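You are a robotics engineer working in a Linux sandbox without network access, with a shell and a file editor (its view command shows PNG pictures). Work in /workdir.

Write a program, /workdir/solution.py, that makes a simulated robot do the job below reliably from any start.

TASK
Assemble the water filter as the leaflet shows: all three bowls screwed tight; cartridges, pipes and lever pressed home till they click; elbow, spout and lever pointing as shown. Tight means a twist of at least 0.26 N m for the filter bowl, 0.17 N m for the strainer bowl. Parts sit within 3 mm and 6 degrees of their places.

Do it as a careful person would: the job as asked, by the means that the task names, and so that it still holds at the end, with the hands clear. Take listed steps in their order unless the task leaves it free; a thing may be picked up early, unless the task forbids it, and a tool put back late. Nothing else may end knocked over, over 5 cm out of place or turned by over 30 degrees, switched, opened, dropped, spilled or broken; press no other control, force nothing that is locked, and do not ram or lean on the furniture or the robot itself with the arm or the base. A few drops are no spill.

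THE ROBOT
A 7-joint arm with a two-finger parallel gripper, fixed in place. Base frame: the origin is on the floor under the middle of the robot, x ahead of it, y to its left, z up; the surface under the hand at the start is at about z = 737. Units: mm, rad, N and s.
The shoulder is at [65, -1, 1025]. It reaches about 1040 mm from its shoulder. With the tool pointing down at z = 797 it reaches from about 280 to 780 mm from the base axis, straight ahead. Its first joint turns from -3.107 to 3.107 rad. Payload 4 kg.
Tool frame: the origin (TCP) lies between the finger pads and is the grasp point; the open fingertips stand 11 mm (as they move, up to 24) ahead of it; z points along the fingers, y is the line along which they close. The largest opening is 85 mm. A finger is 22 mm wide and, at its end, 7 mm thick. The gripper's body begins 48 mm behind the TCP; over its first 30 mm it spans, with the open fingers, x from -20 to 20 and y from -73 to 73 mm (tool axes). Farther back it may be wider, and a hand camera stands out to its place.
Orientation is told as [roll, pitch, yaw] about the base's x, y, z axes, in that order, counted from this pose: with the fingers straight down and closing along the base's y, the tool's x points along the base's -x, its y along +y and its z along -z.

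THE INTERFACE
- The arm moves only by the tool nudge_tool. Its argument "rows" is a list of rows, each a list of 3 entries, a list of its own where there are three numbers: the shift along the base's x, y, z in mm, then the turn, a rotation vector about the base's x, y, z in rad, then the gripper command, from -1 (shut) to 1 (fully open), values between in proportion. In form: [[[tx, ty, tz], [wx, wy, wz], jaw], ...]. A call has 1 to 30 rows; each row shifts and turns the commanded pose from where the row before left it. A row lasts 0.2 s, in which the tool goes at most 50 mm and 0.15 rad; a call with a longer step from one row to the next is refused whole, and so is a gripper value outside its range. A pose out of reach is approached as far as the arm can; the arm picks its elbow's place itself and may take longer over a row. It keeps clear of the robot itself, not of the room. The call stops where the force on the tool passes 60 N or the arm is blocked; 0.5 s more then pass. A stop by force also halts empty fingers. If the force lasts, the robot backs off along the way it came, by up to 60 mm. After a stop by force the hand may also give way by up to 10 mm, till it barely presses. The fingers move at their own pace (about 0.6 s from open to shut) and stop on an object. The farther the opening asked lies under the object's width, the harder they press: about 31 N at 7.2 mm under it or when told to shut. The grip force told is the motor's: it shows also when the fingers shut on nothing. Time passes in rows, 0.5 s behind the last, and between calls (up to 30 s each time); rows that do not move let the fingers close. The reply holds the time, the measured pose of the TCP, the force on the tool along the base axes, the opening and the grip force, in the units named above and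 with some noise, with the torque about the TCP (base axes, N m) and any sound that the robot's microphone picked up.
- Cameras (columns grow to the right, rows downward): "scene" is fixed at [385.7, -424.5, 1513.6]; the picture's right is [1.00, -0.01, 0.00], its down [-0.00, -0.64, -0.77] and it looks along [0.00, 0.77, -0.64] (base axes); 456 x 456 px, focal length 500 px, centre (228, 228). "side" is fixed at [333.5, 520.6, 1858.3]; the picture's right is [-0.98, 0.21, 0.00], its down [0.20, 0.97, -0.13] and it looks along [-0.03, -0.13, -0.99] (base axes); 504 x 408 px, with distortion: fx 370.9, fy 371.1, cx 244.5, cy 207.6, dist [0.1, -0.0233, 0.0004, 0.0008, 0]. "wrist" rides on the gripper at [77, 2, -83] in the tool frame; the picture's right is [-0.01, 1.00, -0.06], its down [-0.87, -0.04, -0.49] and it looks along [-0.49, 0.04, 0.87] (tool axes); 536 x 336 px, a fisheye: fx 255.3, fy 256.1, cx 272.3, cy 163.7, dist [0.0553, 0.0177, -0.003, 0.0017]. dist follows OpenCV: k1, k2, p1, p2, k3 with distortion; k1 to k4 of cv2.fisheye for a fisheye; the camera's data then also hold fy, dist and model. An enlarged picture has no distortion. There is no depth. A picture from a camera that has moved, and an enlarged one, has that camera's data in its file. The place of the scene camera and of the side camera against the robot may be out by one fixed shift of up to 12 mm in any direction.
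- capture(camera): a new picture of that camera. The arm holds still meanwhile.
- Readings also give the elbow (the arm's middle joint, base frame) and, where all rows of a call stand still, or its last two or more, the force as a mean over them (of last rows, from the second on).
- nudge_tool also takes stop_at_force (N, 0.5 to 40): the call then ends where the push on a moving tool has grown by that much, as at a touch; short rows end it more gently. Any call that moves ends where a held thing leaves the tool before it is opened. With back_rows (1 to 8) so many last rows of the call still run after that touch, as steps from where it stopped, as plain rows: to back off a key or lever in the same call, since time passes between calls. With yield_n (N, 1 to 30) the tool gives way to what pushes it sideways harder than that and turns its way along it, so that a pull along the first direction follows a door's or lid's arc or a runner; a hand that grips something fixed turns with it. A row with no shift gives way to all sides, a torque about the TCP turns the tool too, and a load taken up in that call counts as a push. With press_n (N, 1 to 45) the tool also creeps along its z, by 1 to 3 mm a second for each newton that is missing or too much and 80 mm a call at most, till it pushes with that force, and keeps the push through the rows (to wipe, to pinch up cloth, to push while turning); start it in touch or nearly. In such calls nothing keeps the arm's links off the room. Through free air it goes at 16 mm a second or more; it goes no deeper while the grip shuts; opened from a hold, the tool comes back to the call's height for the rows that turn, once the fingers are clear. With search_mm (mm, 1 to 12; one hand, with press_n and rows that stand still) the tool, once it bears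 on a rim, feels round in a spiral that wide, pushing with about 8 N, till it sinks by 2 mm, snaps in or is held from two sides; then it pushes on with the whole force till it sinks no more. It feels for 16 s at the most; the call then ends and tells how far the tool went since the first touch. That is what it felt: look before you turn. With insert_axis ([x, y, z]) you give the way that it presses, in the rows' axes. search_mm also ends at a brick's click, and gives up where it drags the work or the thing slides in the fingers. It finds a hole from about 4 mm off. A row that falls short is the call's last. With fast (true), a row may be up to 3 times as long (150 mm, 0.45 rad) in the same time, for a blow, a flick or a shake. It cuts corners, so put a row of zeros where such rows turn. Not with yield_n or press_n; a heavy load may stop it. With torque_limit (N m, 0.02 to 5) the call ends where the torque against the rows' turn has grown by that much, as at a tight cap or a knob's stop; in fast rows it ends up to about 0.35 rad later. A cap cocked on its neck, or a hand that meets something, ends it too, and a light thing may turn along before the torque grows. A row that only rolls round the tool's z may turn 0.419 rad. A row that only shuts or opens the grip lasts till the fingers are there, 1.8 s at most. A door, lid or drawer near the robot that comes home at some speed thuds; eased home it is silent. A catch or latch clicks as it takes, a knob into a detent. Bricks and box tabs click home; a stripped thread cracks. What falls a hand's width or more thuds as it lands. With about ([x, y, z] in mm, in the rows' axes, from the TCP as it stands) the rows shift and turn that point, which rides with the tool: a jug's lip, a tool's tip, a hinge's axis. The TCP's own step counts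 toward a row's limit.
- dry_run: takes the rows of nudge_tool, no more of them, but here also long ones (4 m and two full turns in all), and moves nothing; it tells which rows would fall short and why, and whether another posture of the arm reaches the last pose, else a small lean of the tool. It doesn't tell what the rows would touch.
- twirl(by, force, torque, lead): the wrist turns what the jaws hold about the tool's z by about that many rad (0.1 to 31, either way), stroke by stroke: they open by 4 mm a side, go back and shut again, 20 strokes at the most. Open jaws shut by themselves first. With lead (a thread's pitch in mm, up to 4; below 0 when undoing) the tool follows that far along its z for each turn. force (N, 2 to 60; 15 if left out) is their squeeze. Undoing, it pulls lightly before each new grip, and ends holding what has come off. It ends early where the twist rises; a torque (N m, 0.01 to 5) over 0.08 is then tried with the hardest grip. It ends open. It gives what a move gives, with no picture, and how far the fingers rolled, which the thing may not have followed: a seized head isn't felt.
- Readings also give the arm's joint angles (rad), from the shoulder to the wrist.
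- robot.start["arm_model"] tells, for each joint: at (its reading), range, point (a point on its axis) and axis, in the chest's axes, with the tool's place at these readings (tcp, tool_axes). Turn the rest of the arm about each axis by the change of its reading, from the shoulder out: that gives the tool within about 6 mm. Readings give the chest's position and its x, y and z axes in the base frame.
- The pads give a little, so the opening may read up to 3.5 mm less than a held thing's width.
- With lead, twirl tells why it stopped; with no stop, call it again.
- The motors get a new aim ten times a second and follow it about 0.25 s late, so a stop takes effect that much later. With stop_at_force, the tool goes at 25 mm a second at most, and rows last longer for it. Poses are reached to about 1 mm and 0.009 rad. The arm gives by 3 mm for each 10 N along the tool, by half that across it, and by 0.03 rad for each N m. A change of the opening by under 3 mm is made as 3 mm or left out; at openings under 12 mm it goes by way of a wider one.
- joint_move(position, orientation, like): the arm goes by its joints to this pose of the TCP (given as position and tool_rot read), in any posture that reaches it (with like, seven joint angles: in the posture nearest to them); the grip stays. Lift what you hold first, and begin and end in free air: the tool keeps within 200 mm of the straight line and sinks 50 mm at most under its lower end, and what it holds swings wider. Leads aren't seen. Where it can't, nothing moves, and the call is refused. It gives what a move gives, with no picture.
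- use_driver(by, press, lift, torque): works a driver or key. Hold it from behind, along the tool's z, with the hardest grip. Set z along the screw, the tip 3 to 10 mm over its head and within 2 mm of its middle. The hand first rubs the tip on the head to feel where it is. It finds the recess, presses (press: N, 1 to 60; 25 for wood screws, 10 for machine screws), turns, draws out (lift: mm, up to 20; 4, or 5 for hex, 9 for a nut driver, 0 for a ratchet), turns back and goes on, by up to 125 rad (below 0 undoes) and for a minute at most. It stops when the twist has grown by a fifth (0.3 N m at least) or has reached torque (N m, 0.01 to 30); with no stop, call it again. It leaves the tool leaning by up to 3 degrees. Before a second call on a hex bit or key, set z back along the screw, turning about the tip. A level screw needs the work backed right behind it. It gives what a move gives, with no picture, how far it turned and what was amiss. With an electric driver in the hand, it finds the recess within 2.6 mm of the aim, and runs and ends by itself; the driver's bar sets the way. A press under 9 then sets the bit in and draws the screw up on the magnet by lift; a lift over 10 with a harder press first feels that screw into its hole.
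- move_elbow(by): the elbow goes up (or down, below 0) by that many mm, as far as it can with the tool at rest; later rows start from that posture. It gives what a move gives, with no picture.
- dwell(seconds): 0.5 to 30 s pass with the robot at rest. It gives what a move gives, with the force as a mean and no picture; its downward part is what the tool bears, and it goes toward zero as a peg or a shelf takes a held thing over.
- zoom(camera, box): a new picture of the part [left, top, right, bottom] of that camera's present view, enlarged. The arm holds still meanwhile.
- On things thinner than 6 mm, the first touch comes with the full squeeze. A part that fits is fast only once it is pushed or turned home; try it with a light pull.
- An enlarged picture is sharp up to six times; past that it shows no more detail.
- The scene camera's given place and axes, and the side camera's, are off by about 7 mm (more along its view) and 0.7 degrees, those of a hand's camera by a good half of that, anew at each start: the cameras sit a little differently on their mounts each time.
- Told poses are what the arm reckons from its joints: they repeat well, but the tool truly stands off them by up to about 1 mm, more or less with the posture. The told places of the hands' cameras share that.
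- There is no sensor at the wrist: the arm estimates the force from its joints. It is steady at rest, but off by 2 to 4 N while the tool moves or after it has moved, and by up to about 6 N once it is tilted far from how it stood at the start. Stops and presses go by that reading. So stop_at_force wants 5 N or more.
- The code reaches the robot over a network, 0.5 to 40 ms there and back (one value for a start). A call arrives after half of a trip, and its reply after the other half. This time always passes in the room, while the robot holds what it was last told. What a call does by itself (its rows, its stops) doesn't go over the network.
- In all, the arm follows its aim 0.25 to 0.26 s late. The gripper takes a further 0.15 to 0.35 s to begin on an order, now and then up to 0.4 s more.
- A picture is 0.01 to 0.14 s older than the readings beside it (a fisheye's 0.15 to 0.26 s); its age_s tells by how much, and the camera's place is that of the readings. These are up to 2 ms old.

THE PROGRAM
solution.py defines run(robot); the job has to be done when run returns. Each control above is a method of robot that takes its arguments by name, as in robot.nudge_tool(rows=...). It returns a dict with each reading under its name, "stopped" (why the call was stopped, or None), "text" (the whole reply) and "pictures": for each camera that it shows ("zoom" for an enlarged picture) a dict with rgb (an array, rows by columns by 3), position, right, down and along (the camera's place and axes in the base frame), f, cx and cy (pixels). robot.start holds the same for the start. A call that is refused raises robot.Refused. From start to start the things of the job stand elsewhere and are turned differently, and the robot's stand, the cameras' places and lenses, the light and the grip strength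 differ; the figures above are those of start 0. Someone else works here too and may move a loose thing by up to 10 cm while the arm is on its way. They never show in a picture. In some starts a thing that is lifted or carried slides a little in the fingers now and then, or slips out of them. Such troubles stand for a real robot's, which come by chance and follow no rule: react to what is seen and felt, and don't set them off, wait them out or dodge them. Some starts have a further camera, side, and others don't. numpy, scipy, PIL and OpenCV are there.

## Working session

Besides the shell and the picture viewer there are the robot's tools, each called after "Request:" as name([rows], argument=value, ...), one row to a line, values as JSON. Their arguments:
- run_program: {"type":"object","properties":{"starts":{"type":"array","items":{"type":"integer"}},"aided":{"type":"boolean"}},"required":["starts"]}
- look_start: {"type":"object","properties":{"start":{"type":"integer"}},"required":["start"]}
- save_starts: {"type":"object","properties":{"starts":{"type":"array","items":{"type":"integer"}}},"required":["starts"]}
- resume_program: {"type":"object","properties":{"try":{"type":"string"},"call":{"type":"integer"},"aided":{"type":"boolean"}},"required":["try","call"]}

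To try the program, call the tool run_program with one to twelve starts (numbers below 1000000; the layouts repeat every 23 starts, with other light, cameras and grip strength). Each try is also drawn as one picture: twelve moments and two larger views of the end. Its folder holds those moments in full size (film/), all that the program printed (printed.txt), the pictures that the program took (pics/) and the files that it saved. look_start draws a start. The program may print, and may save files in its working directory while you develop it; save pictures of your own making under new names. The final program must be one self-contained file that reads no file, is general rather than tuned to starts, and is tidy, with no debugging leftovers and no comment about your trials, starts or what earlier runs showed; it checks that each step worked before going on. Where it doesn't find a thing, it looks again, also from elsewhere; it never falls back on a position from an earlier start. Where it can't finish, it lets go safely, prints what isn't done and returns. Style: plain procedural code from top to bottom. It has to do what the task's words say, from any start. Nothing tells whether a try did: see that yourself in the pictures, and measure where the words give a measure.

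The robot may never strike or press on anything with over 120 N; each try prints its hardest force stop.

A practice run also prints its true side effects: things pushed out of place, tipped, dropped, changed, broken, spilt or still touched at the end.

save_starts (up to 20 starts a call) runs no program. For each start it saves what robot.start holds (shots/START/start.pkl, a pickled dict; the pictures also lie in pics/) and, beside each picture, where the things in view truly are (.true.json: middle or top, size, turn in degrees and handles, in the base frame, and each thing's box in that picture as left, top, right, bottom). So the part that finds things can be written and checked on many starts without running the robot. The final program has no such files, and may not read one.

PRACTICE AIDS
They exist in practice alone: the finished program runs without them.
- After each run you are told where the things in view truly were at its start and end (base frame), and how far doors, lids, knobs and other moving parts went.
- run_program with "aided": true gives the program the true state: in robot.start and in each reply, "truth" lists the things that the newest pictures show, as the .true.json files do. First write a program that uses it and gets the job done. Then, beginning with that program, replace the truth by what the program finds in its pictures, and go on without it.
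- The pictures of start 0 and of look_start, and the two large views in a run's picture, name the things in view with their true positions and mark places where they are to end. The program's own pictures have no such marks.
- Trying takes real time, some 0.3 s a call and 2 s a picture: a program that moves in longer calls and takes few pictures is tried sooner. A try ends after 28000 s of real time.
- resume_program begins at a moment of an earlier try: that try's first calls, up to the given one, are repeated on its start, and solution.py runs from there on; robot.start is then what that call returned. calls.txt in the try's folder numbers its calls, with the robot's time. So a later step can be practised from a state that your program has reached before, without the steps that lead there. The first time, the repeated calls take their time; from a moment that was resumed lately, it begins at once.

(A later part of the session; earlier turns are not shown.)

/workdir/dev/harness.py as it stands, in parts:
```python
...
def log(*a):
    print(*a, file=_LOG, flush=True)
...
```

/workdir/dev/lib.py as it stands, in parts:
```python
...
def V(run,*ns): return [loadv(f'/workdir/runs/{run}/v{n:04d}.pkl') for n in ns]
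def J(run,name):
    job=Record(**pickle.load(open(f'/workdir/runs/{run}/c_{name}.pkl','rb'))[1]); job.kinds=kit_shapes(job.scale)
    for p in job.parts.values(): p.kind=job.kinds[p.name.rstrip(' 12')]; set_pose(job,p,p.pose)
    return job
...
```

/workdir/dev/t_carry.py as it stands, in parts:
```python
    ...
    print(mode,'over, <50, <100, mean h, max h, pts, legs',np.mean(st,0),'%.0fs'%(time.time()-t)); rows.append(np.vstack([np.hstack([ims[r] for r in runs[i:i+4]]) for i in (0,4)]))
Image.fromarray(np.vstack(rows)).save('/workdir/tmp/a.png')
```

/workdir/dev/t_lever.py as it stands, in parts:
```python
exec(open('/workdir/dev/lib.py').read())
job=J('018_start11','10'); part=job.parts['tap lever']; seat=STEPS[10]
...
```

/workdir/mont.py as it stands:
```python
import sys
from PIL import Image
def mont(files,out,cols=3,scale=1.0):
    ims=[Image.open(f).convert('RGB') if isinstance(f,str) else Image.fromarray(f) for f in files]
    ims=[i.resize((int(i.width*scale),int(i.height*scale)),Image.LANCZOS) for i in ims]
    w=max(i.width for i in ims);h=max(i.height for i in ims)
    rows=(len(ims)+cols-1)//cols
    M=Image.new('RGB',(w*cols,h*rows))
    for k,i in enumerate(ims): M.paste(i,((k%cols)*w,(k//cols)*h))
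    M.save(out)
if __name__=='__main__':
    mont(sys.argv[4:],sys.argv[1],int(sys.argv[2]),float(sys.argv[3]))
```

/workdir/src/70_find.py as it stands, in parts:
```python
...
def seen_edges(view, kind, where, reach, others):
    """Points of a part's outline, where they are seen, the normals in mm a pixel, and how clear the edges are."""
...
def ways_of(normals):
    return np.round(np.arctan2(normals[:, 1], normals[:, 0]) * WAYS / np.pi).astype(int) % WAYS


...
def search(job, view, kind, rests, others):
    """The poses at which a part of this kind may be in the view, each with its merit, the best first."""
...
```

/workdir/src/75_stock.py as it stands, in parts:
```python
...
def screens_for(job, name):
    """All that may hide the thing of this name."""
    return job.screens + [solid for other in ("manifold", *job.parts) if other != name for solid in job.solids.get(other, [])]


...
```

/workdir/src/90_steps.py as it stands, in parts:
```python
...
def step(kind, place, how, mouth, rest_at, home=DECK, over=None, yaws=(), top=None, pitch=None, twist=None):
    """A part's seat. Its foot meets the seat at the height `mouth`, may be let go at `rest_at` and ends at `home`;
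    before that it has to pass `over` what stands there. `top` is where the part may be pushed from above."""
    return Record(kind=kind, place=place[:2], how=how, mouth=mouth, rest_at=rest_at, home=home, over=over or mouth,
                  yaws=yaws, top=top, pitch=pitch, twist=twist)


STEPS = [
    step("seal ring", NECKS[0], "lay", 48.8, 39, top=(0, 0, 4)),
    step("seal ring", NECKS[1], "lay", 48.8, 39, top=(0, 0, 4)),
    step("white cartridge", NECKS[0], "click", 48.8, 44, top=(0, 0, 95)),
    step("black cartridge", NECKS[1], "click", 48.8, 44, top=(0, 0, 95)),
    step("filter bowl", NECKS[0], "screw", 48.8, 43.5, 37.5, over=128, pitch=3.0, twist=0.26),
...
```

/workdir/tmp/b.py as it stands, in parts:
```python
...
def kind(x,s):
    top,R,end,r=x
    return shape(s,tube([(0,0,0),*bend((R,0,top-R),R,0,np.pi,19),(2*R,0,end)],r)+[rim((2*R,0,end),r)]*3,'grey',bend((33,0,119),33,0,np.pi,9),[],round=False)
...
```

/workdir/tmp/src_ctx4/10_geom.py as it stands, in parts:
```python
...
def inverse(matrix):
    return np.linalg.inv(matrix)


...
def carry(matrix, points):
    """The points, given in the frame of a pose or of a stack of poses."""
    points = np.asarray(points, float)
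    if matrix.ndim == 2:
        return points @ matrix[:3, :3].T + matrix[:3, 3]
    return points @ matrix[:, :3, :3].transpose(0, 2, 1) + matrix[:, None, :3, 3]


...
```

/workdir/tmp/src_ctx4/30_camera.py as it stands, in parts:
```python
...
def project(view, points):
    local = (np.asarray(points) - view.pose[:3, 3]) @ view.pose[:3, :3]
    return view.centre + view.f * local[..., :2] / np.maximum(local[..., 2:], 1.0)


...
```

Request:
run_program(starts=[6,10,26,25,11,9], aided=true)

```text
start 6: the program ran to its end; ended at 5537 s after 2367 calls; force stops 0; side effects: wf dome on the floor; wf seal was dropped, not set down; picture: runs/019_start6/film.png
truly, at the start (base frame, mm): filter manifold middle [400.0, 381.0, 763.0], turned -42.0 degrees; seal ring middle [90.0, 534.0, 752.0], turned -40.0 degrees; seal ring middle [155.0, 479.0, 752.0], turned -40.0 degrees; strainer gauze middle [429.0, 228.0, 758.0], turned -143.0 degrees; white cartridge middle [194.0, 556.0, 752.0], turned 153.0 degrees; black cartridge middle [94.0, 702.0, 752.0], turned -97.0 degrees; filter bowl middle [290.0, 779.0, 764.0], turned -65.0 degrees; filter bowl middle [237.0, 637.0, 764.0], turned -71.0 degrees; strainer bowl middle [674.0, 83.0, 755.0], turned -175.0 degrees; link pipe middle [656.0, 233.0, 772.0], turned 132.0 degrees; inlet elbow middle [786.0, 119.0, 742.0], turned -18.0 degrees; curved spout middle [736.0, 244.0, 820.0], turned -48.0 degrees; tap lever middle [379.0, 244.0, 746.0], turned -70.0 degrees; leaflet middle [537.0, 510.0, 864.0], turned -42.0 degrees; seal rest middle [123.0, 507.0, 743.0], turned -40.0 degrees
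truly, at the end (base frame, mm): filter manifold middle [401.0, 382.0, 763.0], turned -42.0 degrees; seal ring middle [407.0, 406.0, 771.0], turned 178.0 degrees; seal ring middle [338.0, 421.0, 778.0], turned -37.0 degrees; strainer gauze middle [349.0, 458.0, 792.0], turned -149.0 degrees; white cartridge middle [407.0, 407.0, 818.0], turned -93.0 degrees; black cartridge middle [469.0, 350.0, 818.0], turned 69.0 degrees; filter bowl middle [407.0, 407.0, 829.0], turned -102.0 degrees; filter bowl middle [469.0, 350.0, 829.0], turned 7.0 degrees; strainer bowl middle [37.0, -472.0, 15.0], turned 46.0 degrees; link pipe middle [393.0, 329.0, 802.0], turned 138.0 degrees; inlet elbow middle [488.0, 405.0, 757.0], turned 39.0 degrees; curved spout middle [550.0, 293.0, 850.0], turned -43.0 degrees; tap lever middle [465.0, 260.0, 787.0], turned -42.0 degrees; pipe rack middle [713.0, 215.0, 747.0], turned -48.0 degrees; leaflet middle [537.0, 510.0, 864.0], turned -42.0 degrees

start 10: the program ran to its end; ended at 3192 s after 1384 calls; force stops 0; side effects: wf bowl was dropped, not set down; wf black was dropped, not set down; wf spout was dropped, not set down; picture: runs/019_start10/film.png
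truly, at the start (base frame, mm): filter manifold middle [406.0, 265.0, 762.0], turned -43.0 degrees; seal ring middle [85.0, 498.0, 752.0], turned -52.0 degrees; seal ring middle [144.0, 422.0, 752.0], turned -52.0 degrees; strainer gauze middle [426.0, 114.0, 757.0], turned 62.0 degrees; white cartridge middle [353.0, 168.0, 752.0], turned -52.0 degrees; black cartridge middle [153.0, 562.0, 752.0], turned -131.0 degrees; filter bowl middle [326.0, 619.0, 763.0], turned -62.0 degrees; filter bowl middle [226.0, 533.0, 763.0], turned 70.0 degrees; strainer bowl middle [529.0, 11.0, 754.0], turned -150.0 degrees; link pipe middle [643.0, 64.0, 771.0], turned 142.0 degrees; inlet elbow middle [765.0, 186.0, 742.0], turned 160.0 degrees; curved spout middle [716.0, 88.0, 816.0], turned -38.0 degrees; tap lever middle [687.0, -63.0, 746.0], turned -49.0 degrees; leaflet middle [527.0, 394.0, 873.0], turned -43.0 degrees; pipe rack middle [700.0, 57.0, 747.0], turned -38.0 degrees
truly, at the end (base frame, mm): filter manifold middle [406.0, 265.0, 762.0], turned -45.0 degrees; seal ring middle [470.0, 231.0, 770.0], turned -62.0 degrees; seal ring middle [413.0, 287.0, 770.0], turned -67.0 degrees; strainer gauze middle [361.0, 341.0, 790.0], turned 170.0 degrees; white cartridge middle [413.0, 289.0, 815.0], turned 120.0 degrees; black cartridge middle [470.0, 232.0, 815.0], turned -29.0 degrees; filter bowl middle [470.0, 232.0, 825.0], turned -128.0 degrees; filter bowl middle [413.0, 289.0, 825.0], turned -26.0 degrees; strainer bowl middle [361.0, 341.0, 796.0], turned 9.0 degrees; link pipe middle [232.0, 562.0, 742.0], turned -45.0 degrees; inlet elbow middle [283.0, 339.0, 796.0], turned -46.0 degrees; curved spout middle [545.0, 173.0, 846.0], turned -45.0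 degrees; tap lever middle [601.0, 148.0, 745.0], turned -111.0 degrees; pipe rack middle [701.0, 57.0, 747.0], turned -38.0 degrees; leaflet middle [527.0, 394.0, 873.0], turned -43.0 degrees

start 26: the program ran to its end; ended at 4963 s after 2124 calls; force stops 1, the hardest at 62 N; side effects: wf lever on the floor; wf bowl was dropped, not set down; wf black was dropped, not set down; wf bowl was dropped, not set down; picture: runs/019_start26/film.png
truly, at the start (base frame, mm): filter manifold middle [492.0, 338.0, 774.0], turned -47.0 degrees; seal ring middle [194.0, 552.0, 765.0], turned -48.0 degrees; seal ring middle [259.0, 480.0, 765.0], turned -48.0 degrees; strainer gauze middle [473.0, 159.0, 770.0], turned 81.0 degrees; white cartridge middle [111.0, 635.0, 764.0], turned -8.0 degrees; black cartridge middle [325.0, 549.0, 764.0], turned -9.0 degrees; filter bowl middle [406.0, 635.0, 775.0], turned 36.0 degrees; filter bowl middle [231.0, 659.0, 775.0], turned -140.0 degrees; strainer bowl middle [380.0, 278.0, 766.0], turned -103.0 degrees; link pipe middle [716.0, 175.0, 784.0], turned 125.0 degrees; inlet elbow middle [656.0, 47.0, 754.0], turned 35.0 degrees; curved spout middle [793.0, 176.0, 829.0], turned -55.0 degrees; tap lever middle [679.0, -27.0, 758.0], turned 77.0 degrees; leaflet middle [614.0, 470.0, 883.0], turned -47.0 degrees
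truly, at the end (base frame, mm): filter manifold middle [837.0, 178.0, 774.0], turned -25.0 degrees; seal ring middle [836.0, 203.0, 783.0], turned -48.0 degrees; seal ring middle [909.0, 169.0, 783.0], turned -20.0 degrees; strainer gauze middle [458.0, 483.0, 758.0], turned 44.0 degrees; white cartridge middle [835.0, 202.0, 828.0], turned -125.0 degrees; black cartridge middle [908.0, 167.0, 828.0], turned 73.0 degrees; filter bowl middle [835.0, 203.0, 838.0], turned 124.0 degrees; filter bowl middle [590.0, 232.0, 775.0], turned 73.0 degrees; strainer bowl middle [768.0, 234.0, 809.0], turned 134.0 degrees; link pipe middle [616.0, 167.0, 754.0], turned 11.0 degrees; inlet elbow middle [725.0, 221.0, 787.0], turned 42.0 degrees; curved spout middle [1034.0, 92.0, 756.0], turned -19.0 degrees; tap lever middle [422.0, -102.0, 18.0], turned -177.0 degrees; seal rest middle [225.0, 516.0, 756.0], turned -49.0 degrees; leaflet middle [604.0, 487.0, 883.0], turned -47.0 degrees; burner cap middle [-4.0, 676.0, 755.0], turned -54.0 degrees

start 25: the program ran to its end; ended at 3084 s after 1303 calls; force stops 0; side effects: wf link was dropped, not set down; picture: runs/019_start25/film.png
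truly, at the start (base frame, mm): filter manifold middle [453.0, 393.0, 771.0], turned -40.0 degrees; seal ring middle [129.0, 584.0, 759.0], turned -36.0 degrees; seal ring middle [203.0, 529.0, 759.0], turned -36.0 degrees; strainer gauze middle [458.0, 231.0, 766.0], turned 135.0 degrees; white cartridge middle [336.0, 348.0, 760.0], turned 115.0 degrees; black cartridge middle [262.0, 407.0, 760.0], turned 98.0 degrees; filter bowl middle [196.0, 667.0, 772.0], turned -125.0 degrees; filter bowl middle [314.0, 761.0, 772.0], turned -38.0 degrees; strainer bowl middle [659.0, 119.0, 763.0], turned 109.0 degrees; link pipe middle [712.0, 217.0, 780.0], turned 130.0 degrees; inlet elbow middle [763.0, 360.0, 750.0], turned -74.0 degrees; curved spout middle [793.0, 226.0, 828.0], turned -50.0 degrees; tap lever middle [688.0, 11.0, 754.0], turned -116.0 degrees; yellow tray middle [769.0, -219.0, 758.0], turned -40.0 degrees; pipe rack middle [769.0, 197.0, 755.0], turned -50.0 degrees
truly, at the end (base frame, mm): filter manifold middle [453.0, 393.0, 771.0], turned -39.0 degrees; seal ring middle [457.0, 419.0, 780.0], turned -47.0 degrees; seal ring middle [523.0, 365.0, 780.0], turned -41.0 degrees; strainer gauze middle [397.0, 468.0, 800.0], turned -73.0 degrees; white cartridge middle [458.0, 418.0, 827.0], turned 140.0 degrees; black cartridge middle [523.0, 365.0, 827.0], turned 2.0 degrees; filter bowl middle [523.0, 365.0, 838.0], turned 119.0 degrees; filter bowl middle [458.0, 418.0, 838.0], turned 125.0 degrees; strainer bowl middle [398.0, 468.0, 807.0], turned 45.0 degrees; link pipe middle [460.0, 291.0, 770.0], turned 141.0 degrees; inlet elbow middle [316.0, 457.0, 807.0], turned -40.0 degrees; curved spout middle [607.0, 311.0, 859.0], turned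 -39.0 degrees; tap lever middle [715.0, 139.0, 754.0], turned -105.0 degrees; pipe rack middle [769.0, 197.0, 755.0], turned -50.0 degrees; leaflet middle [567.0, 530.0, 876.0], turned -40.0 degrees

start 11: the program ran to its end; ended at 5236 s after 2328 calls; force stops 0; side effects: wf bowl on the floor; wf bowl on the floor; wf bowl was dropped, not set down; wf bowl was dropped, not set down; wf black was dropped, not set down; wf seal was dropped, not set down; picture: runs/019_start11/film.png
truly, at the start (base frame, mm): filter manifold middle [513.0, 240.0, 760.0], turned -46.0 degrees; seal ring middle [218.0, 409.0, 748.0], turned -22.0 degrees; seal ring middle [306.0, 374.0, 748.0], turned -22.0 degrees; strainer gauze middle [664.0, 66.0, 755.0], turned -180.0 degrees; white cartridge middle [304.0, 497.0, 749.0], turned 148.0 degrees; black cartridge middle [434.0, 142.0, 749.0], turned 100.0 degrees; filter bowl middle [441.0, 550.0, 761.0], turned -140.0 degrees; filter bowl middle [334.0, 634.0, 761.0], turned 52.0 degrees; strainer bowl middle [695.0, -90.0, 752.0], turned -38.0 degrees; link pipe middle [743.0, 52.0, 770.0], turned 121.0 degrees; inlet elbow middle [623.0, -28.0, 739.0], turned -62.0 degrees; curved spout middle [824.0, 48.0, 818.0], turned -59.0 degrees; tap lever middle [876.0, 145.0, 743.0], turned 134.0 degrees; leaflet middle [639.0, 363.0, 868.0], turned -46.0 degrees; seal rest middle [262.0, 391.0, 739.0], turned -22.0 degrees
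truly, at the end (base frame, mm): filter manifold middle [513.0, 240.0, 760.0], turned -46.0 degrees; seal ring middle [488.0, 299.0, 783.0], turned -21.0 degrees; seal ring middle [331.0, 371.0, 742.0], turned -23.0 degrees; strainer gauze middle [605.0, 265.0, 766.0], turned -173.0 degrees; white cartridge middle [520.0, 265.0, 817.0], turned 172.0 degrees; black cartridge middle [580.0, 204.0, 816.0], turned 0.0 degrees; filter bowl middle [789.0, 239.0, 21.0], turned -176.0 degrees; filter bowl middle [141.0, 425.0, 21.0], turned 82.0 degrees; strainer bowl middle [920.0, -252.0, 751.0], turned -35.0 degrees; link pipe middle [723.0, 29.0, 751.0], turned -111.0 degrees; inlet elbow middle [337.0, 496.0, 739.0], turned 45.0 degrees; curved spout middle [659.0, 141.0, 849.0], turned -45.0 degrees; tap lever middle [702.0, 101.0, 742.0], turned -155.0 degrees; leaflet middle [640.0, 364.0, 868.0], turned -46.0 degrees; pipe rack middle [799.0, 22.0, 744.0], turned -59.0 degrees

start 9: the program ran to its end; ended at 5204 s after 2253 calls; force stops 0; side effects: none; picture: runs/019_start9/film.png
truly, at the start (base frame, mm): filter manifold middle [481.0, 197.0, 767.0], turned -39.0 degrees; seal ring middle [220.0, 421.0, 756.0], turned -50.0 degrees; seal ring middle [277.0, 353.0, 756.0], turned -50.0 degrees; strainer gauze middle [450.0, 99.0, 762.0], turned -68.0 degrees; white cartridge middle [165.0, 506.0, 757.0], turned -132.0 degrees; black cartridge middle [324.0, 671.0, 757.0], turned 164.0 degrees; filter bowl middle [303.0, 538.0, 768.0], turned -26.0 degrees; filter bowl middle [382.0, 403.0, 768.0], turned 31.0 degrees; strainer bowl middle [616.0, -34.0, 759.0], turned -121.0 degrees; link pipe middle [705.0, -10.0, 776.0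], turned 140.0 degrees; inlet elbow middle [833.0, 108.0, 747.0], turned -123.0 degrees; curved spout middle [780.0, 12.0, 822.0], turned -40.0 degrees; tap lever middle [682.0, -139.0, 751.0], turned 23.0 degrees; leaflet middle [657.0, 316.0, 868.0], turned -50.0 degrees; seal rest middle [248.0, 387.0, 747.0], turned -50.0 degrees
truly, at the end (base frame, mm): filter manifold middle [481.0, 197.0, 767.0], turned -40.0 degrees; seal ring middle [297.0, 350.0, 756.0], turned -85.0 degrees; seal ring middle [275.0, 345.0, 756.0], turned -53.0 degrees; strainer gauze middle [428.0, 270.0, 795.0], turned 87.0 degrees; white cartridge middle [486.0, 222.0, 821.0], turned 57.0 degrees; black cartridge middle [548.0, 170.0, 821.0], turned -147.0 degrees; filter bowl middle [486.0, 222.0, 831.0], turned 39.0 degrees; filter bowl middle [528.0, 276.0, 768.0], turned 51.0 degrees; strainer bowl middle [428.0, 269.0, 801.0], turned 101.0 degrees; link pipe middle [337.0, 472.0, 746.0], turned -132.0 degrees; inlet elbow middle [349.0, 260.0, 801.0], turned -40.0 degrees; curved spout middle [662.0, 33.0, 760.0], turned 8.0 degrees; tap lever middle [548.0, 82.0, 790.0], turned -40.0 degrees; pipe rack middle [762.0, -19.0, 751.0], turned -40.0 degrees; leaflet middle [661.0, 319.0, 868.0], turned -51.0 degrees
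```

```bash
cd /workdir
cat > dev/story.py <<'E'
import re,sys,glob
# one line a step
for d in sum((sorted(glob.glob(f'/workdir/runs/{a}*')) for a in sys.argv[1:]),[]):
    print('==',d.split('/')[-1]); out=[]
    for l in open(d+'/log.txt').read().split('\n'):
        l=re.sub(' +',' ',l.strip()).replace(', ',',').replace('[ ','[').replace('. ',' ').replace('.]',']')
        for pat,rep in ((r'DROP .* at (\[.*\]) from edge (\S+)',r'DROP\1e\2'),(r'OFFSET (\S)',r'o\1'),(r'TRUE .*?\[(\S+?)(\.\d)? (\S+?)(\.\d)? .*foot (\S+?)(\.\d)? tilt (\d+)',r'T(\1,\3,\5/\7)'),
            (r'fit inspect .* q=(\S+)',None),(r'> inspect .* False',r'i'),(r'> locate .* False',r'LOC!'),(r'> plan_moves .* \[\]',r'NOPLAN'),(r'> plan_moves .*\((\S+?),.*True',r'P\1'),(r'> plan_moves .*\((\S+?),.*False',r'p\1'),
            (r'> reach_for',r'reach!'),(r'> grasp',r'g!'),(r'> give_up',r'lost'),(r'> lay_down',r'lay'),(r'> put_on_seat True',r'put'),(r'> put_on_seat False foot',r'put!'),(r'> examine .* True .*foot (\S+) tilt (\d+)',r'E\1/\2'),(r'> examine .* False',r'E!'),
            (r'> push_from',r'push'),(r'> press (\S)',r'press\1'),(r'> screw_tight .* (\S)(rue|alse)',r'screw\1'),(r'> point_and',r'pp'),(r'> make_room',r'room'),(r'> refind_manifold (\S)',r'refind\1'),(r'(#\d+).*passed its limit at (\d+)',r'\1FORCE\2'),(r'(#\d+).*left the tool',r'\1left')):
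            m=re.match(pat,l)
            if m:
                if rep: out.append(m.expand(rep))
                break
        m=re.match(r'== checkpoint \S+ (\d+)',l)
        if m: at=m[1]
        m=re.match(r'STEP (\d+) .* (True|False) manifold moved (\d+)',l)
        if m:
            print(m[1],'ok' if m[2]=='True' else 'FAIL','@'+at,('MOVED'+m[3]) if int(m[3])>3 else '',' '.join(out).replace('i i','ii').replace('i i','ii')[:260]); out=[]
E
python dev/story.py 019
```

```text
== 019_start10
0 ok @54  P0.3 DROP[-260 -36 85]e135 T(-404,-50,14/0) T(-259,-37,-0/5) lost P0.8 lost P0.4 lost E33.8/0
1 ok @145  T(-11,20,32/0) P0.1 DROP[-41 -21 127]e149 T(-40,-21,32/4) T(-11,20,32/0) lost P1.4 o1 put E34.6/1
2 ok @222  T(70,21,32/0) P1.7 put pressF E42.6/0 pressT push E33.0/0
3 ok @280  T(-12,21,32/0) P0.9 DROP[-224 19 163]e189 T(-247,37,-7/90) lost P1.0 put pressT E32.8/0
4 ok @350  T(70,21,32/0) i P1.7 DROP[-170 -29 139]e142 T(-308,208,-1/90) T(-189,69,-4/111) lost P2.6 put E44.5/0 screwT E38.2/0
5 ok @463  T(-11,21,36/0) p2.4 lay P0.3 DROP[-299 25 171]e205 T(-327,-1,-6/90) T(-11,21,36/0) lost P0.4 put E44.7/0 screwT E38.4/0
6 ok @594  T(69,22,36/0) P0.1 DROP[21 -67 119]e104 T(19,-84,-4/99) lost p3.5 lay P1.0 put E33.2/0
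7 ok @689  T(-87,21,32/0) P1.5 DROP[-69 24 205]e196 T(-295,67,-8/91) lost P1.4 put E38.1/0 screwT E33.2/0
8 FAIL @812  T(-87,22,32/0) P1.4 DROP[110 4 240]e170 T(142,-71,-5/93) lost NOPLAN NOPLAN room i NOPLAN room NOPLAN room NOPLAN room NOPLAN room NOPLAN room NOPLAN room NOPLAN room NOPLAN room NOPLAN room NOPLAN room NOPLAN room
9 ok @971  p4.2 DROP[301 51 185]e209 T(262,5,-8/85) lost lay P2.1 g! P2.0 put E35.2/0 pressT pp E33.7/0
10 FAIL @1096  T(-142,-35,32/0) P0.4 DROP[208 -13 131]e149 T(226,57,-8/90) lost NOPLAN NOPLAN p4.9 lay room NOPLAN room NOPLAN room NOPLAN room NOPLAN room NOPLAN room NOPLAN room NOPLAN room NOPLAN room NOPLAN room NOPLAN room NOPLAN room
11 ok @1266  P0.0 DROP[330 64 237]e220 T(357,132,-3/90) lost P5.4 put E35.0/0 pressT pp E33.6/0
== 019_start11
0 FAIL @54  P0.3 DROP[-50 21 116]e192 T(-49,22,45/5) T(-230,-52,12/0) lost NOPLAN P0.3 DROP[-212 -40 77]e128 T(-49,22,45/5) T(-211,-36,-0/15) lost NOPLAN NOPLAN p2.0 DROP[-282 -29 127]e140 T(-362,25,-0/90) lost lay room NOPLAN room NOPLAN room NOPLAN room NOPLAN room NOPL
1 FAIL @247  NOPLAN room NOPLAN room NOPLAN room NOPLAN room NOPLAN room NOPLAN room NOPLAN room NOPLAN room NOPLAN room NOPLAN room NOPLAN room NOPLAN room NOPLAN room NOPLAN room
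2 ok @373  P0.7 reach! g! P0.6 DROP[-336 30 102]e201 T(-373,105,-4/90) lost P0.8 put! lay P0.6 put pressT E32.7/0
3 ok @551  T(-12,21,33/0) P0.8 put pressT E32.7/0
4 FAIL @596  T(69,21,33/1) P1.6 DROP[-177 -3 209]e167 T(185,189,-717/90) T(-466,131,-8/90) lost iii LOC! p5.0 lay P0.3 DROP[-300 -50 229]e118 T(185,189,-717/90) T(-376,-132,-720/90) lost LOC! LOC! LOC!
5 FAIL @836  
6 FAIL @836  P0.0 DROP[61 41 188]e213 T(45,79,7/150) lost iii p5.1 g! NOPLAN NOPLAN NOPLAN room NOPLAN NOPLAN NOPLAN room iiiii p3.0 reach! g! iiii p3.0 reach! g! iiiii p3.0 reach! g! iiiiiiiiiii LOC!
7 FAIL @1255  P1.5 DROP[142 15 177]e186 T(611,-49,-7/91) lost iiiiiiiii LOC! iiiiiiiiii LOC!
8 FAIL @1478  P0.1 DROP[133 -25 154]e144 T(280,-0,-3/91) lost NOPLAN NOPLAN p2.1 DROP[161 -27 174]e142 T(231,21,-7/85) lost lay room NOPLAN room NOPLAN room NOPLAN room NOPLAN room NOPLAN room NOPLAN room NOPLAN room NOPLAN room NOPLAN room NOPLAN room NOPLAN room
9 FAIL @1646  p7.1 reach! g! p7.2 reach! g! p7.3 g! NOPLAN NOPLAN room NOPLAN NOPLAN room NOPLAN NOPLAN room NOPLAN NOPLAN room NOPLAN NOPLAN room NOPLAN NOPLAN room NOPLAN NOPLAN room NOPLAN NOPLAN room NOPLAN NOPLAN room NOPLAN NOPLAN room NOPLAN NOPLAN room
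10 FAIL @1894  P2.8 DROP[245 109 152]e284 T(226,46,-2/90) lost NOPLAN NOPLAN p4.1 lay room NOPLAN NOPLAN room NOPLAN NOPLAN room NOPLAN NOPLAN room NOPLAN NOPLAN room NOPLAN NOPLAN room NOPLAN NOPLAN room NOPLAN NOPLAN room NOPLAN NOPLAN room NOPLAN NOPLAN room NOPLAN NOPLAN
11 ok @2166  P0.5 DROP[212 34 229]e206 T(274,51,19/97) lost P6.5 put! lay ii P5.2 put E35.1/0 pressT pp E33.6/0
== 019_start25
0 ok @53  P0.3 DROP[-98 24 86]e195 T(-96,24,32/14) T(-270,-52,12/0) lost P0.3 o1 put E34.2/0
1 ok @125  T(-12,22,32/0) P0.1 DROP[14 26 114]e197 T(-12,22,32/0) T(7,36,32/23) lost P0.3 o1 put E34.3/0
2 ok @196  T(69,21,32/0) P0.8 put pressT E32.5/0
3 ok @237  T(-11,21,32/1) P1.1 DROP[-68 -35 155]e134 T(-73,-44,32/0) lost P0.0 reach! g! i p2.6 lay P0.6 put pressT E32.6/0
4 ok @356  T(70,21,32/1) P1.8 DROP[-183 41 202]e213 T(-360,46,-0/90) T(-207,69,-7/75) lost P1.0 put E43.5/0 screwT E37.3/0
5 ok @459  T(-12,22,37/0) P0.4 DROP[-163 24 174]e194 T(-231,27,-9/90) T(-12,22,37/0) lost P0.3 put E43.6/0 screwT E37.5/0
6 ok @563  T(69,22,37/0) P0.1 DROP[57 -97 97]e69 T(43,-116,-3/90) lost P1.3 put E32.8/0
7 ok @628  T(-87,22,32/0) P0.6 DROP[51 37 232]e209 T(421,-119,-8/91) lost p2.6 lay P0.5 put E38.5/0 screwT E32.3/0
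8 FAIL @791  T(-87,22,33/0) P1.8 DROP[77 -10 246]e160 T(67,-72,-4/148) lost NOPLAN NOPLAN room NOPLAN room NOPLAN room NOPLAN room NOPLAN room NOPLAN room NOPLAN room NOPLAN room NOPLAN room NOPLAN room NOPLAN room NOPLAN room
9 ok @937  p6.5 DROP[262 -3 75]e167 T(328,-10,-6/85) lost lay p4.7 lay P1.7 put E34.3/0 pressT pp E32.8/0
10 FAIL @1055  T(-141,-36,33/0) P0.1 DROP[291 -79 82]e89 T(352,-30,-0/180) lost NOPLAN NOPLAN room NOPLAN room NOPLAN room NOPLAN room NOPLAN room NOPLAN room NOPLAN room NOPLAN room NOPLAN room NOPLAN room NOPLAN room NOPLAN room
11 ok @1198  P2.0 DROP[338 52 227]e224 T(380,21,21/90) lost i P4.3 put E34.4/0 pressT pp E33.3/0
== 019_start26
0 ok @53  P0.1 DROP[-140 16 110]e182 T(-149,13,32/0) T(-266,-74,15/0) lost P0.7 o- put E34.1/0
1 ok @124  T(-12,21,33/0) P0.1 DROP[-188 -27 90]e139 T(-12,21,33/0) T(-182,-28,0/7) lost P0.3 lost P0.3 lost P0.3 o1 put E34.2/0
2 ok @242  T(70,22,33/0) P0.8 DROP[-211 -39 106]e127 T(-236,16,-2/90) lost P0.9 put pressT E32.9/0
3 ok @311  T(-11,21,33/1) P1.0 DROP[-134 29 163]e194 T(-192,-10,-4/67) lost P0.5 put pressT E32.6/0
4 ok @381  T(69,22,33/0) P0.5 DROP[-44 55 251]e220 T(-279,141,0/90) T(-51,92,16/30) lost p4.6 reach! g! NOPLAN iiiiiii LOC! p3.1 DROP[-164 36 225]e201 T(-199,40,-11/80) T(-51,92,16/30) lost lay P1.2 put! lay P0.3 put E43.7/0 screwT E37.6/0
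5 FAIL @714  T(-12,21,37/0)
6 FAIL @714  P0.1 DROP[-45 37 258]e201 T(-131,78,-4/90) lost NOPLAN NOPLAN room NOPLAN room NOPLAN room NOPLAN room NOPLAN room NOPLAN room NOPLAN room NOPLAN room NOPLAN room NOPLAN room NOPLAN room NOPLAN room
7 ok @857  P1.2 put E38.4/0 screwT E33.6/0
8 FAIL @953  T(-87,22,33/0) P0.2 DROP[233 39 143]e204 T(201,-27,0/90) lost NOPLAN NOPLAN p2.1 lay room NOPLAN p2.1 lay room NOPLAN p2.1 lay room NOPLAN p2.1 lay room NOPLAN p2.1 lay room NOPLAN p2.1 DROP[293 -100 61]e67 T(220,-62,-8/85) lost lay room NOPLAN room NOPLAN roo
9 ok @1249  P2.2 put E35.1/0 pressT pp E33.5/0
10 FAIL @1314  T(-142,-36,33/0) P0.6 DROP[205 -36 126]e131 T(280,-356,-749/180) lost iiii LOC! NOPLAN NOPLAN room NOPLAN NOPLAN room NOPLAN NOPLAN room NOPLAN NOPLAN room NOPLAN NOPLAN room NOPLAN NOPLAN room NOPLAN NOPLAN room NOPLAN NOPLAN room NOPLAN NOPLAN room P0.9 put!
11 FAIL @1633  ii P3.9 DROP[370 58 205]e223 T(481,215,0/90) lost iiiii #1747FORCE62 iiiii LOC! ii P1.2 reach! g! iiii P0.8 reach! g! P1.3 reach! g! iiiiiiiiiii LOC!
== 019_start6
0 ok @54  P0.1 DROP[-136 5 105]e165 T(-188,0,0/180) T(-242,-87,13/0) lost P1.4 o1 put E33.7/0
1 FAIL @126  T(-11,21,32/180) P0.1 DROP[-74 4 101]e163 T(-11,21,32/180) T(-75,3,32/15) lost NOPLAN NOPLAN room NOPLAN room NOPLAN room NOPLAN room NOPLAN room NOPLAN room NOPLAN room NOPLAN room NOPLAN room NOPLAN room NOPLAN room NOPLAN room
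2 ok @274  p2.3 DROP[187 -42 94]e116 T(220,18,-1/90) lost lay P0.6 put pressT E33.2/0
3 ok @342  T(-12,22,32/0) p2.2 DROP[178 -35 168]e124 T(221,30,-6/90) lost lay P0.8 put pressT E33.0/0
4 ok @412  T(69,21,32/0) P0.4 DROP[-328 198 134]e362 T(-331,194,-4/90) T(-285,81,-0/90) lost P0.6 put E43.3/0 screwT E38.0/0
5 ok @514  T(-12,22,37/0) P0.4 #531left DROP[-272 57 140]e219 T(-12,22,37/0) T(-249,37,-0/90) lost P0.6 put E43.7/0 screwT E37.9/0
6 ok @618  T(69,22,37/0) P0.1 DROP[-23 -72 126]e86 T(-33,-103,-3/90) lost P2.4 put! lay P0.1 put E33.9/0
7 FAIL @783  T(-87,22,32/0) P2.1 DROP[276 26 184]e185 T(292,-856,-730/91) lost iiiii NOPLAN NOPLAN room iiiiiii p5.3 reach! g! P2.9 reach! g! P3.0 reach! g! P3.5 reach! g! P4.0 reach! g! P3.9 reach! g! iiiiiii p6.1 reach! g! P5.7 reach! g! iiiii P1.9 reach! g! iiii P2.3 re
8 ok @1377  P2.0 DROP[122 25 238]e185 T(223,-69,0/90) lost p3.2 lay P0.2 put pressT E33.3/0
9 FAIL @1474  T(28,-42,33/0) p5.8 g! p5.8 #1509left g! p5.8 g! p4.9 lay P2.1 DROP[71 31 201]e191 T(47,74,-5/86) lost NOPLAN NOPLAN NOPLAN NOPLAN room NOPLAN NOPLAN iiiiiii NOPLAN room NOPLAN p6.6 reach! g! NOPLAN room NOPLAN iii p2.3 reach! g! NOPLAN room NOPLAN iiii p1.9 r
10 ok @2070  NOPLAN NOPLAN p2.2 reach! g! room P1.2 put E40.8/0 pressT pp E39.1/0
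11 ok @2165  T(125,-45,39/0) P0.2 DROP[309 69 240]e229 T(344,86,21/90) lost P5.0 g! P5.2 g! P5.2 g! P5.1 g! P5.2 g! P5.4 put E34.1/0 pressT pp E33.6/0
== 019_start9
0 FAIL @54  P0.3 DROP[-237 43 92]e134 T(-245,21,-0/153) T(-258,-5,13/0) lost NOPLAN NOPLAN NOPLAN NOPLAN p1.6 lay room NOPLAN NOPLAN room NOPLAN p3.8 lost room P0.7 lost P0.7 lost P0.7 lost P0.8 lost P0.8 lost P0.7 lost P0.7 lost P0.7 lost
1 FAIL @377  P0.7 lost P0.7 lost P0.7 lost ii NOPLAN NOPLAN NOPLAN room NOPLAN p4.5 lost room NOPLAN NOPLAN NOPLAN room NOPLAN NOPLAN room NOPLAN NOPLAN room NOPLAN NOPLAN room NOPLAN NOPLAN room NOPLAN NOPLAN room NOPLAN NOPLAN room
2 ok @685  P1.3 DROP[-141 116 128]e224 T(-72,106,-6/90) lost P1.6 put pressF E39.2/1 pressT push E32.9/0
3 ok @772  T(-13,22,32/0) P2.2 DROP[-260 150 125]e234 T(-171,107,-5/90) lost P1.6 put pressT E32.5/0
4 ok @841  T(69,21,32/1) P0.4 DROP[-84 74 171]e195 T(-365,204,-6/90) T(-14,89,-6/90) lost NOPLAN P0.3 DROP[-58 27 204]e154 T(-1,101,32/108) T(-13,89,-7/90) lost p2.0 lay P0.4 put E43.8/0 screwT E37.9/0
5 FAIL @1008  T(-12,22,37/0) NOPLAN room NOPLAN room NOPLAN room NOPLAN room NOPLAN room NOPLAN room NOPLAN room NOPLAN room NOPLAN room NOPLAN room NOPLAN room NOPLAN room NOPLAN room NOPLAN room
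6 ok @1162  P0.1 put E33.1/0
7 ok @1200  T(-87,23,32/0) P0.6 DROP[194 -26 176]e150 T(239,43,-8/91) lost p3.6 lay P0.7 put E38.3/0 screwT E32.5/0
8 FAIL @1351  T(-87,21,33/0) P0.2 DROP[127 -27 144]e136 T(134,91,-5/130) lost NOPLAN p7.6 lay P2.7 #1435left lost E! E! P2.8 reach! g! P1.1 g! P1.6 g! P2.0 g! P2.5 reach! g! P1.7 g! P1.6 g! P1.9 reach! g! P0.9 g! P1.8 g!
9 ok @1617  p5.1 DROP[314 130 199]e325 T(356,179,-7/85) lost lay p4.9 lay P1.5 reach! g! P1.5 put E34.5/0 pressT pp E32.8/0
10 ok @1751  T(-142,-34,33/0) P0.0 DROP[248 -67 85]e120 T(190,-70,-7/90) lost P6.9 put E40.4/0 pressF pp E39.9/0 pressF pp E40.1/0 pressF pp E40.4/0 pressT push E39.2/0
11 FAIL @1908  T(125,-46,38/0) P0.1 DROP[195 26 224]e202 T(245,-10,-2/90) lost P2.1 g! P2.1 reach! g! P2.1 g! iiiiiii P4.1 g! P4.1 g! P4.1 g! P4.1 g! P4.1 g! P4.2 g! P4.2 g! P4.2 g! P4.2 g! P4.2 g!
```

```bash
cd /workdir
cat > dev/show.py <<'E'
# show.py run:call ... : overlay of the first inspect fit after that call
import sys,re,cv2,numpy as np
ims=[]
for a in sys.argv[1:]:
    run,n=a.split(':'); run=run.replace('_','_start'); t=open(f'/workdir/runs/{run}/log.txt').read()
    if n[0]=='=': k,q=int(n[1:]),''
    else:
        if n[0]=='d': t=t[t.index('checkpoint %s '%n[1:]):]; t=t[t.index('DROP'):]
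        else: t=t[t.index('#%s '%n):]
        m=[m for m in re.finditer(r'fit inspect v\[(\d+).* q=(\S+)',t) if float(m[2])>.45][0]; k,q=int(m[1]),m[2]
    im=cv2.resize(cv2.imread(f'/workdir/runs/{run}/f{k:04d}.jpg'),(300,300),interpolation=cv2.INTER_AREA); im=((im/255.)**.7*255).astype('u1')
    cv2.putText(im,f'{a} {k} {q}',(3,14),0,.45,(0,255,255)); ims.append(im)
c=min(5,len(ims)); ims+=[ims[0]*0]*(-len(ims)%c)
cv2.imwrite('/workdir/tmp/a.png',np.vstack([np.hstack(ims[i:i+c]) for i in range(0,len(ims),c)]))
E
python dev/show.py 019_10:d8 019_10:d10 019_11:d0 019_11:d6 019_11:1646 019_25:d8 019_26:d1 019_26:d4 019_26:d6 019_6:d1 019_6:d9 019_9:d0 019_9:1008 019_9:d11 019_9:1460
```

```text
Traceback (most recent call last):
  File "/workdir/dev/show.py", line 10, in <module>
    m=[m for m in re.finditer(r'fit inspect v\[(\d+).* q=(\S+)',t) if float(m[2])>.45][0]; k,q=int(m[1]),m[2]
      ~~~~~~~~~~~~~~~~~~~~~~~~~~~~~~~~~~~~~~~~~~~~~~~~~~~~~~~~~~~~~~~~~~~~~~~~~~~~~~~~^^^
IndexError: list index out of range
```

View /workdir/tmp/a.png

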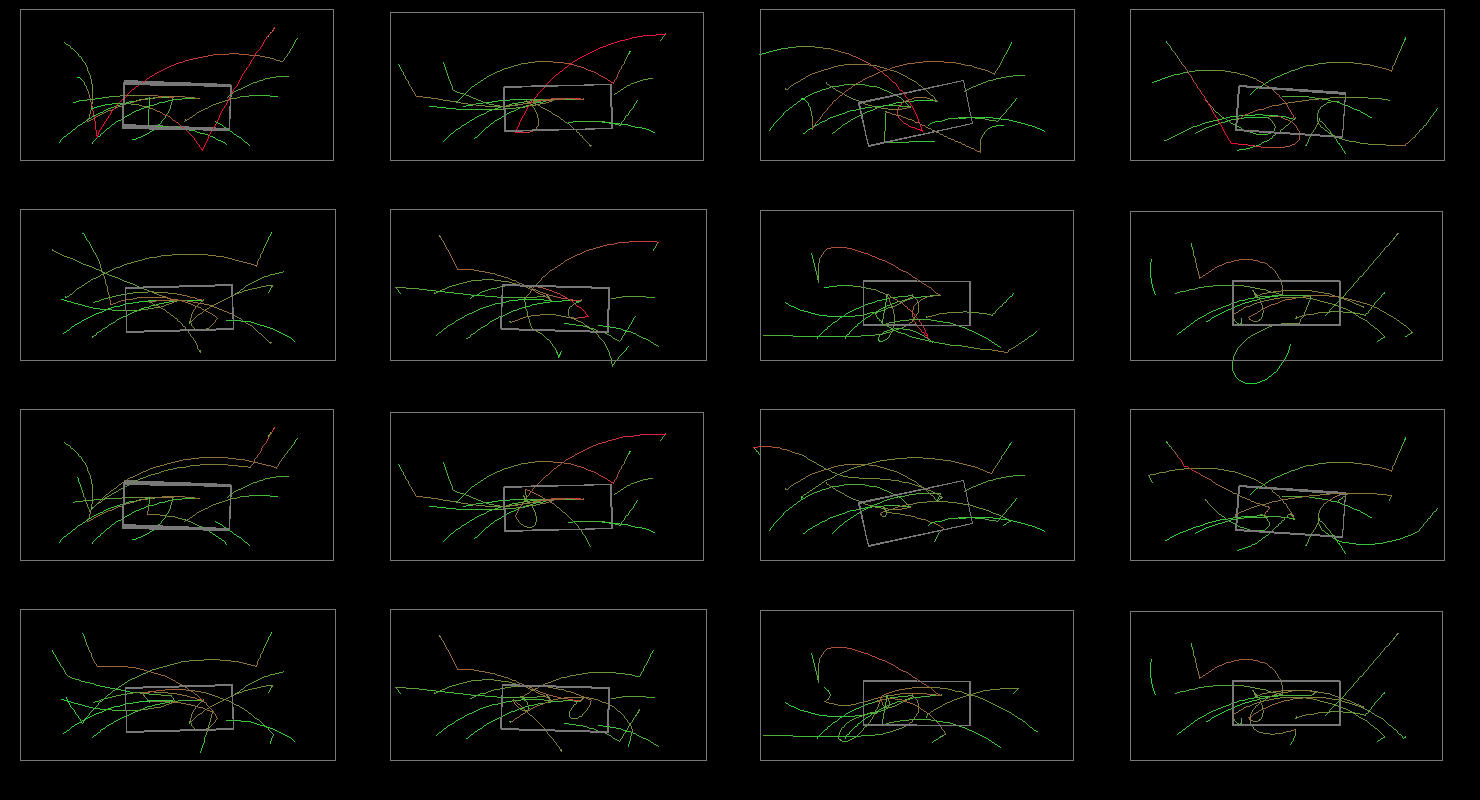

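```bash
cd /workdir && sed -i 's/fit inspect v/fit fit_near v/' dev/show.py && rm tmp/a.png && python dev/show.py 019_10:d8 019_10:d10 019_11:d0 019_11:d6 019_11:1647 019_25:d8 019_26:d1 019_26:d4 019_26:d6 019_6:d1 019_6:d9 019_9:d0 019_9:1009 019_9:d11 019_9:1460
```

```text
Traceback (most recent call last):
  File "/workdir/dev/show.py", line 10, in <module>
    m=[m for m in re.finditer(r'fit fit_near v\[(\d+).* q=(\S+)',t) if float(m[2])>.45][0]; k,q=int(m[1]),m[2]
      ~~~~~~~~~~~~~~~~~~~~~~~~~~~~~~~~~~~~~~~~~~~~~~~~~~~~~~~~~~~~~~~~~~~~~~~~~~~~~~~~~^^^
IndexError: list index out of range
```

View /workdir/tmp/a.png

```text
The path /workdir/tmp/a.png does not exist. Please provide a valid path.
```

```bash
cd /workdir && grep -h '  fit ' runs/019_start10/log.txt | awk '{print $2}' | sort | uniq -c; sed -i 's/fit fit_near v/fit <genexpr> v/' dev/show.py && python dev/show.py 019_10:d8 019_10:d10 019_11:d0 019_11:d6 019_11:1647 019_25:d8 019_26:d1 019_26:d4 019_26:d6 019_6:d1 019_6:d9 019_9:d0 019_9:1009 019_9:d11 019_9:1460 && echo ok
```

```text
    316 <genexpr>
      2 align_scene_camera
     16 examine
     28 reach_for
      5 recheck
     60 see_in_hand
     26 track_manifold
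ok
```

View /workdir/tmp/a.png

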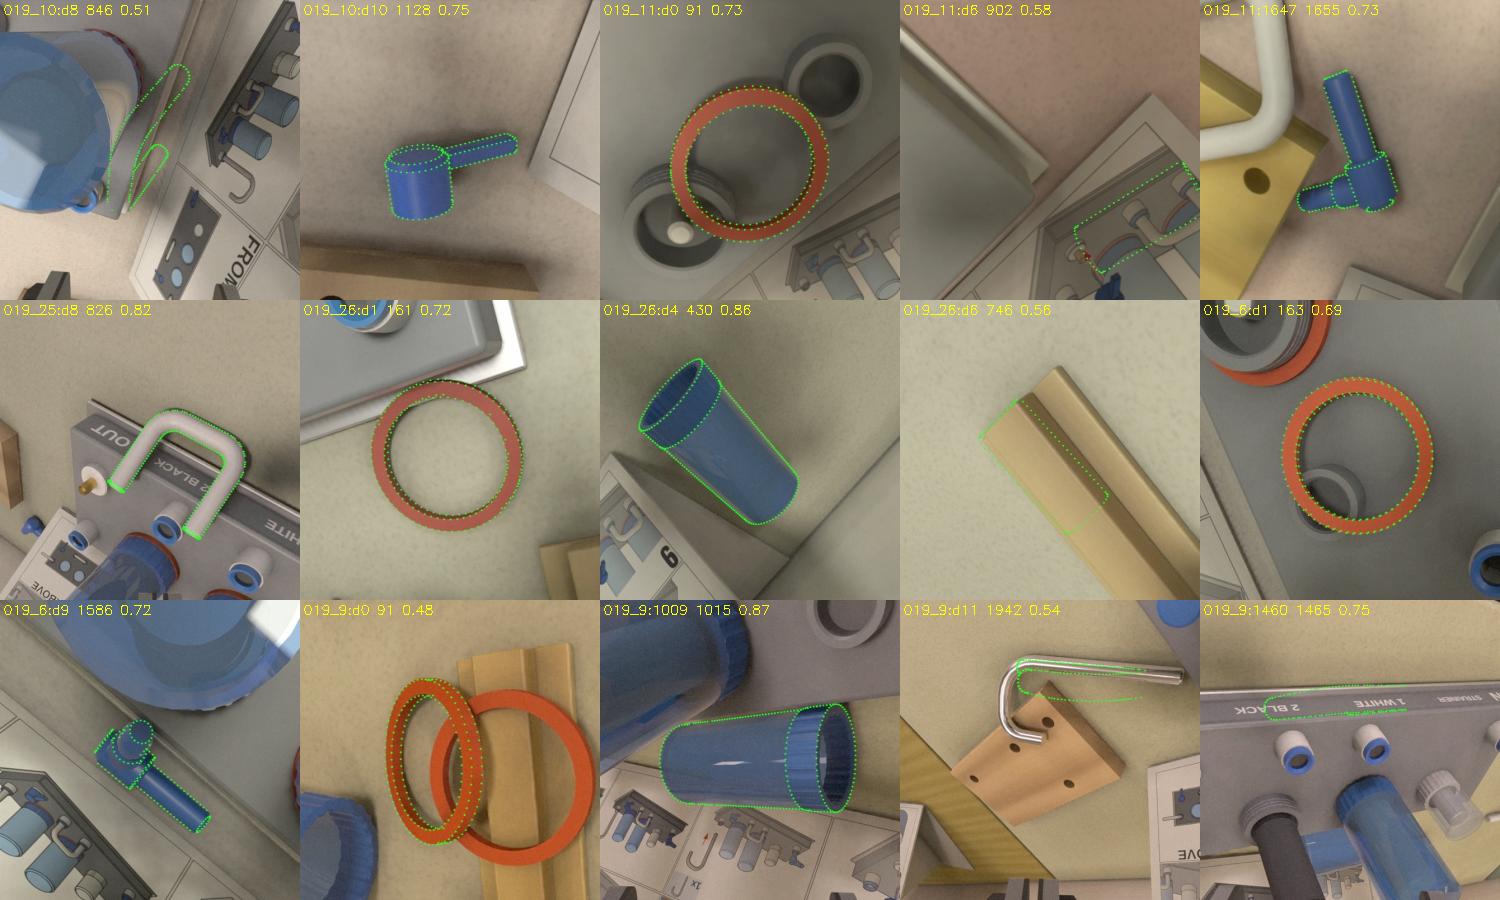

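```bash
cd /workdir && cat >> dev/lib.py <<'E'
def fits(run):
    f=open(f'/workdir/runs/{run}/fits.pkl','rb'); out=[]
    while True:
        try: out.append(pickle.load(f))
        except EOFError: return out
E
cat > dev/t_false.py <<'E'
exec(open('/workdir/dev/lib.py').read())
import re
# cases: every inspect after a DROP up to the next grasp, labelled by truth
cases=[]
for d in sorted(glob.glob('/workdir/runs/019*')):
    run=os.path.basename(d); t=open(d+'/log.txt').read(); F={}
    for who,ns,g,w,q in fits(run):
        if who=='<genexpr>': F.setdefault(tuple(ns),[]).append((q,g,w))
    for k in range(12):
        s=t[t.index('checkpoint %d '%k):t.index('STEP %d '%k)]
        if 'DROP' not in s: continue
        s=s[s.index('DROP'):]; name=re.match(r'DROP (.*) at',s)[1]
        if STEPS[k].kind not in name: continue
        m=re.search(r'> plan_moves|> locate',s); s=s[:m.start()] if m else s
        T=[np.array([float(x) for x in m.split()]) for m in re.findall(r'TRUE .*?\[(.*?)\]',s)]
        seen=[]
        for m in re.findall(r'fit <genexpr> v\[(.*?)\]',s):
            ns=tuple(int(x) for x in m.split(','))
            if ns not in seen: seen.append(ns)
        zs=[int(x) for x in re.findall(r'#(\d+) zoom',s)]
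        cases.append(dict(run=run,k=k,name=name,T=T,zooms=zs,fits=[(ns,F[ns][0][1],max(F[ns],key=lambda f:f[0])) for ns in seen]))
pickle.dump(cases,open('/workdir/tmp/cases.pkl','wb'))
def all_round(views,kind,where,others):
    out=[]
    for view in views:
        points,pixels,normals,clear=seen_edges(view,kind,where,0.8,others)
        if not len(points): out.append(0); continue
        miss=((project(view,carry(where,points))-pixels)*normals).sum(1)
        ways=ways_of(normals); weight=1/(np.bincount(ways)[ways]+6)
        out.append((weight*clear*np.exp(-.5*(miss/.6)**2)).sum()/(weight.sum()+.2))
    return np.array(out)
good,bad={}, {}
for c in cases:
    job=J(c['run'],str(c['k'])); part=job.parts[c['name']]
    for ns,g,(q,_,w) in c['fits']:
        if q<.45: continue
        vs=V(c['run'],*ns); b=carry(w,part.kind.balls[:,:3]); mid=carry(inverse(job.manifold),(b.min(0)+b.max(0))/2)/job.scale
        e=min(np.linalg.norm(mid-t) for t in c['T']) if c['T'] else 999
        a=all_round(vs,part.kind,w,screens_for(job,part.name))
        (good if e<12 else bad).setdefault(c['name'].rstrip(' 12'),[]).append('%.2f:%s'%(q,'/'.join('%d'%(100*x) for x in a))+('' if e<6 or e>40 else '(e%d)'%e))
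for n in sorted(set(good)|set(bad)): print(n,'GOOD',' '.join(good.get(n,[])),'\n    BAD',' '.join(bad.get(n,[])))
E
OMP_NUM_THREADS=1 timeout 500 python dev/t_false.py
```

```text
black cartridge GOOD 0.88:84/84 0.83:81/78 0.86:80/87 0.88:82/84 
    BAD 0.49:51/45
curved spout GOOD 0.69:63/58(e8) 0.58:48/60(e9) 0.56:47/55(e7) 
    BAD 0.64:45/65(e12) 0.50:49/0 0.50:38/35 0.48:41/29 0.49:40/53 0.58:64/38
filter bowl GOOD 0.85:80/84 0.87:83/85 0.83:83/81 0.84:82/78 0.82:82/80 0.82:81/79 0.83:81/82 0.86:86/79 0.80:70/81 0.81:80/80 0.88:84/86 
    BAD 
inlet elbow GOOD 0.79:83/76(e10) 0.77:73/70(e8) 0.73:69/70(e6) 0.80:78/75(e10) 
    BAD 
link pipe GOOD 0.79:78/70(e8) 0.83:78/76(e9) 0.68:72/56(e6) 0.81:77/64(e6) 
    BAD 0.54:43/56 0.71:72/64(e22)
seal ring GOOD 0.84:86/82 0.86:89/81 0.87:86/80 0.90:88/90 0.93:88/87 0.84:89/82 0.90:90/89 0.85:92/79 0.90:86/87 0.89:86/83 
    BAD 
strainer bowl GOOD 0.62:61/65 0.81:77/80 0.81:82/74 
    BAD 0.50:39/66 0.45:35/40 0.46:36/46
strainer gauze GOOD 0.80:77/69 0.78:83/67 0.70:74/66 
    BAD 0.58:61/44 0.59:35/65
tap lever GOOD 0.75:81/75 0.70:68/72(e6) 0.87:85/88 0.83:78/78 
    BAD 0.54:50/53 0.51:47/47 0.53:50/54 0.55:58/61
white cartridge GOOD 0.79:71/74 0.77:73/65 0.85:78/76 0.80:78/73 
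    BAD 
```

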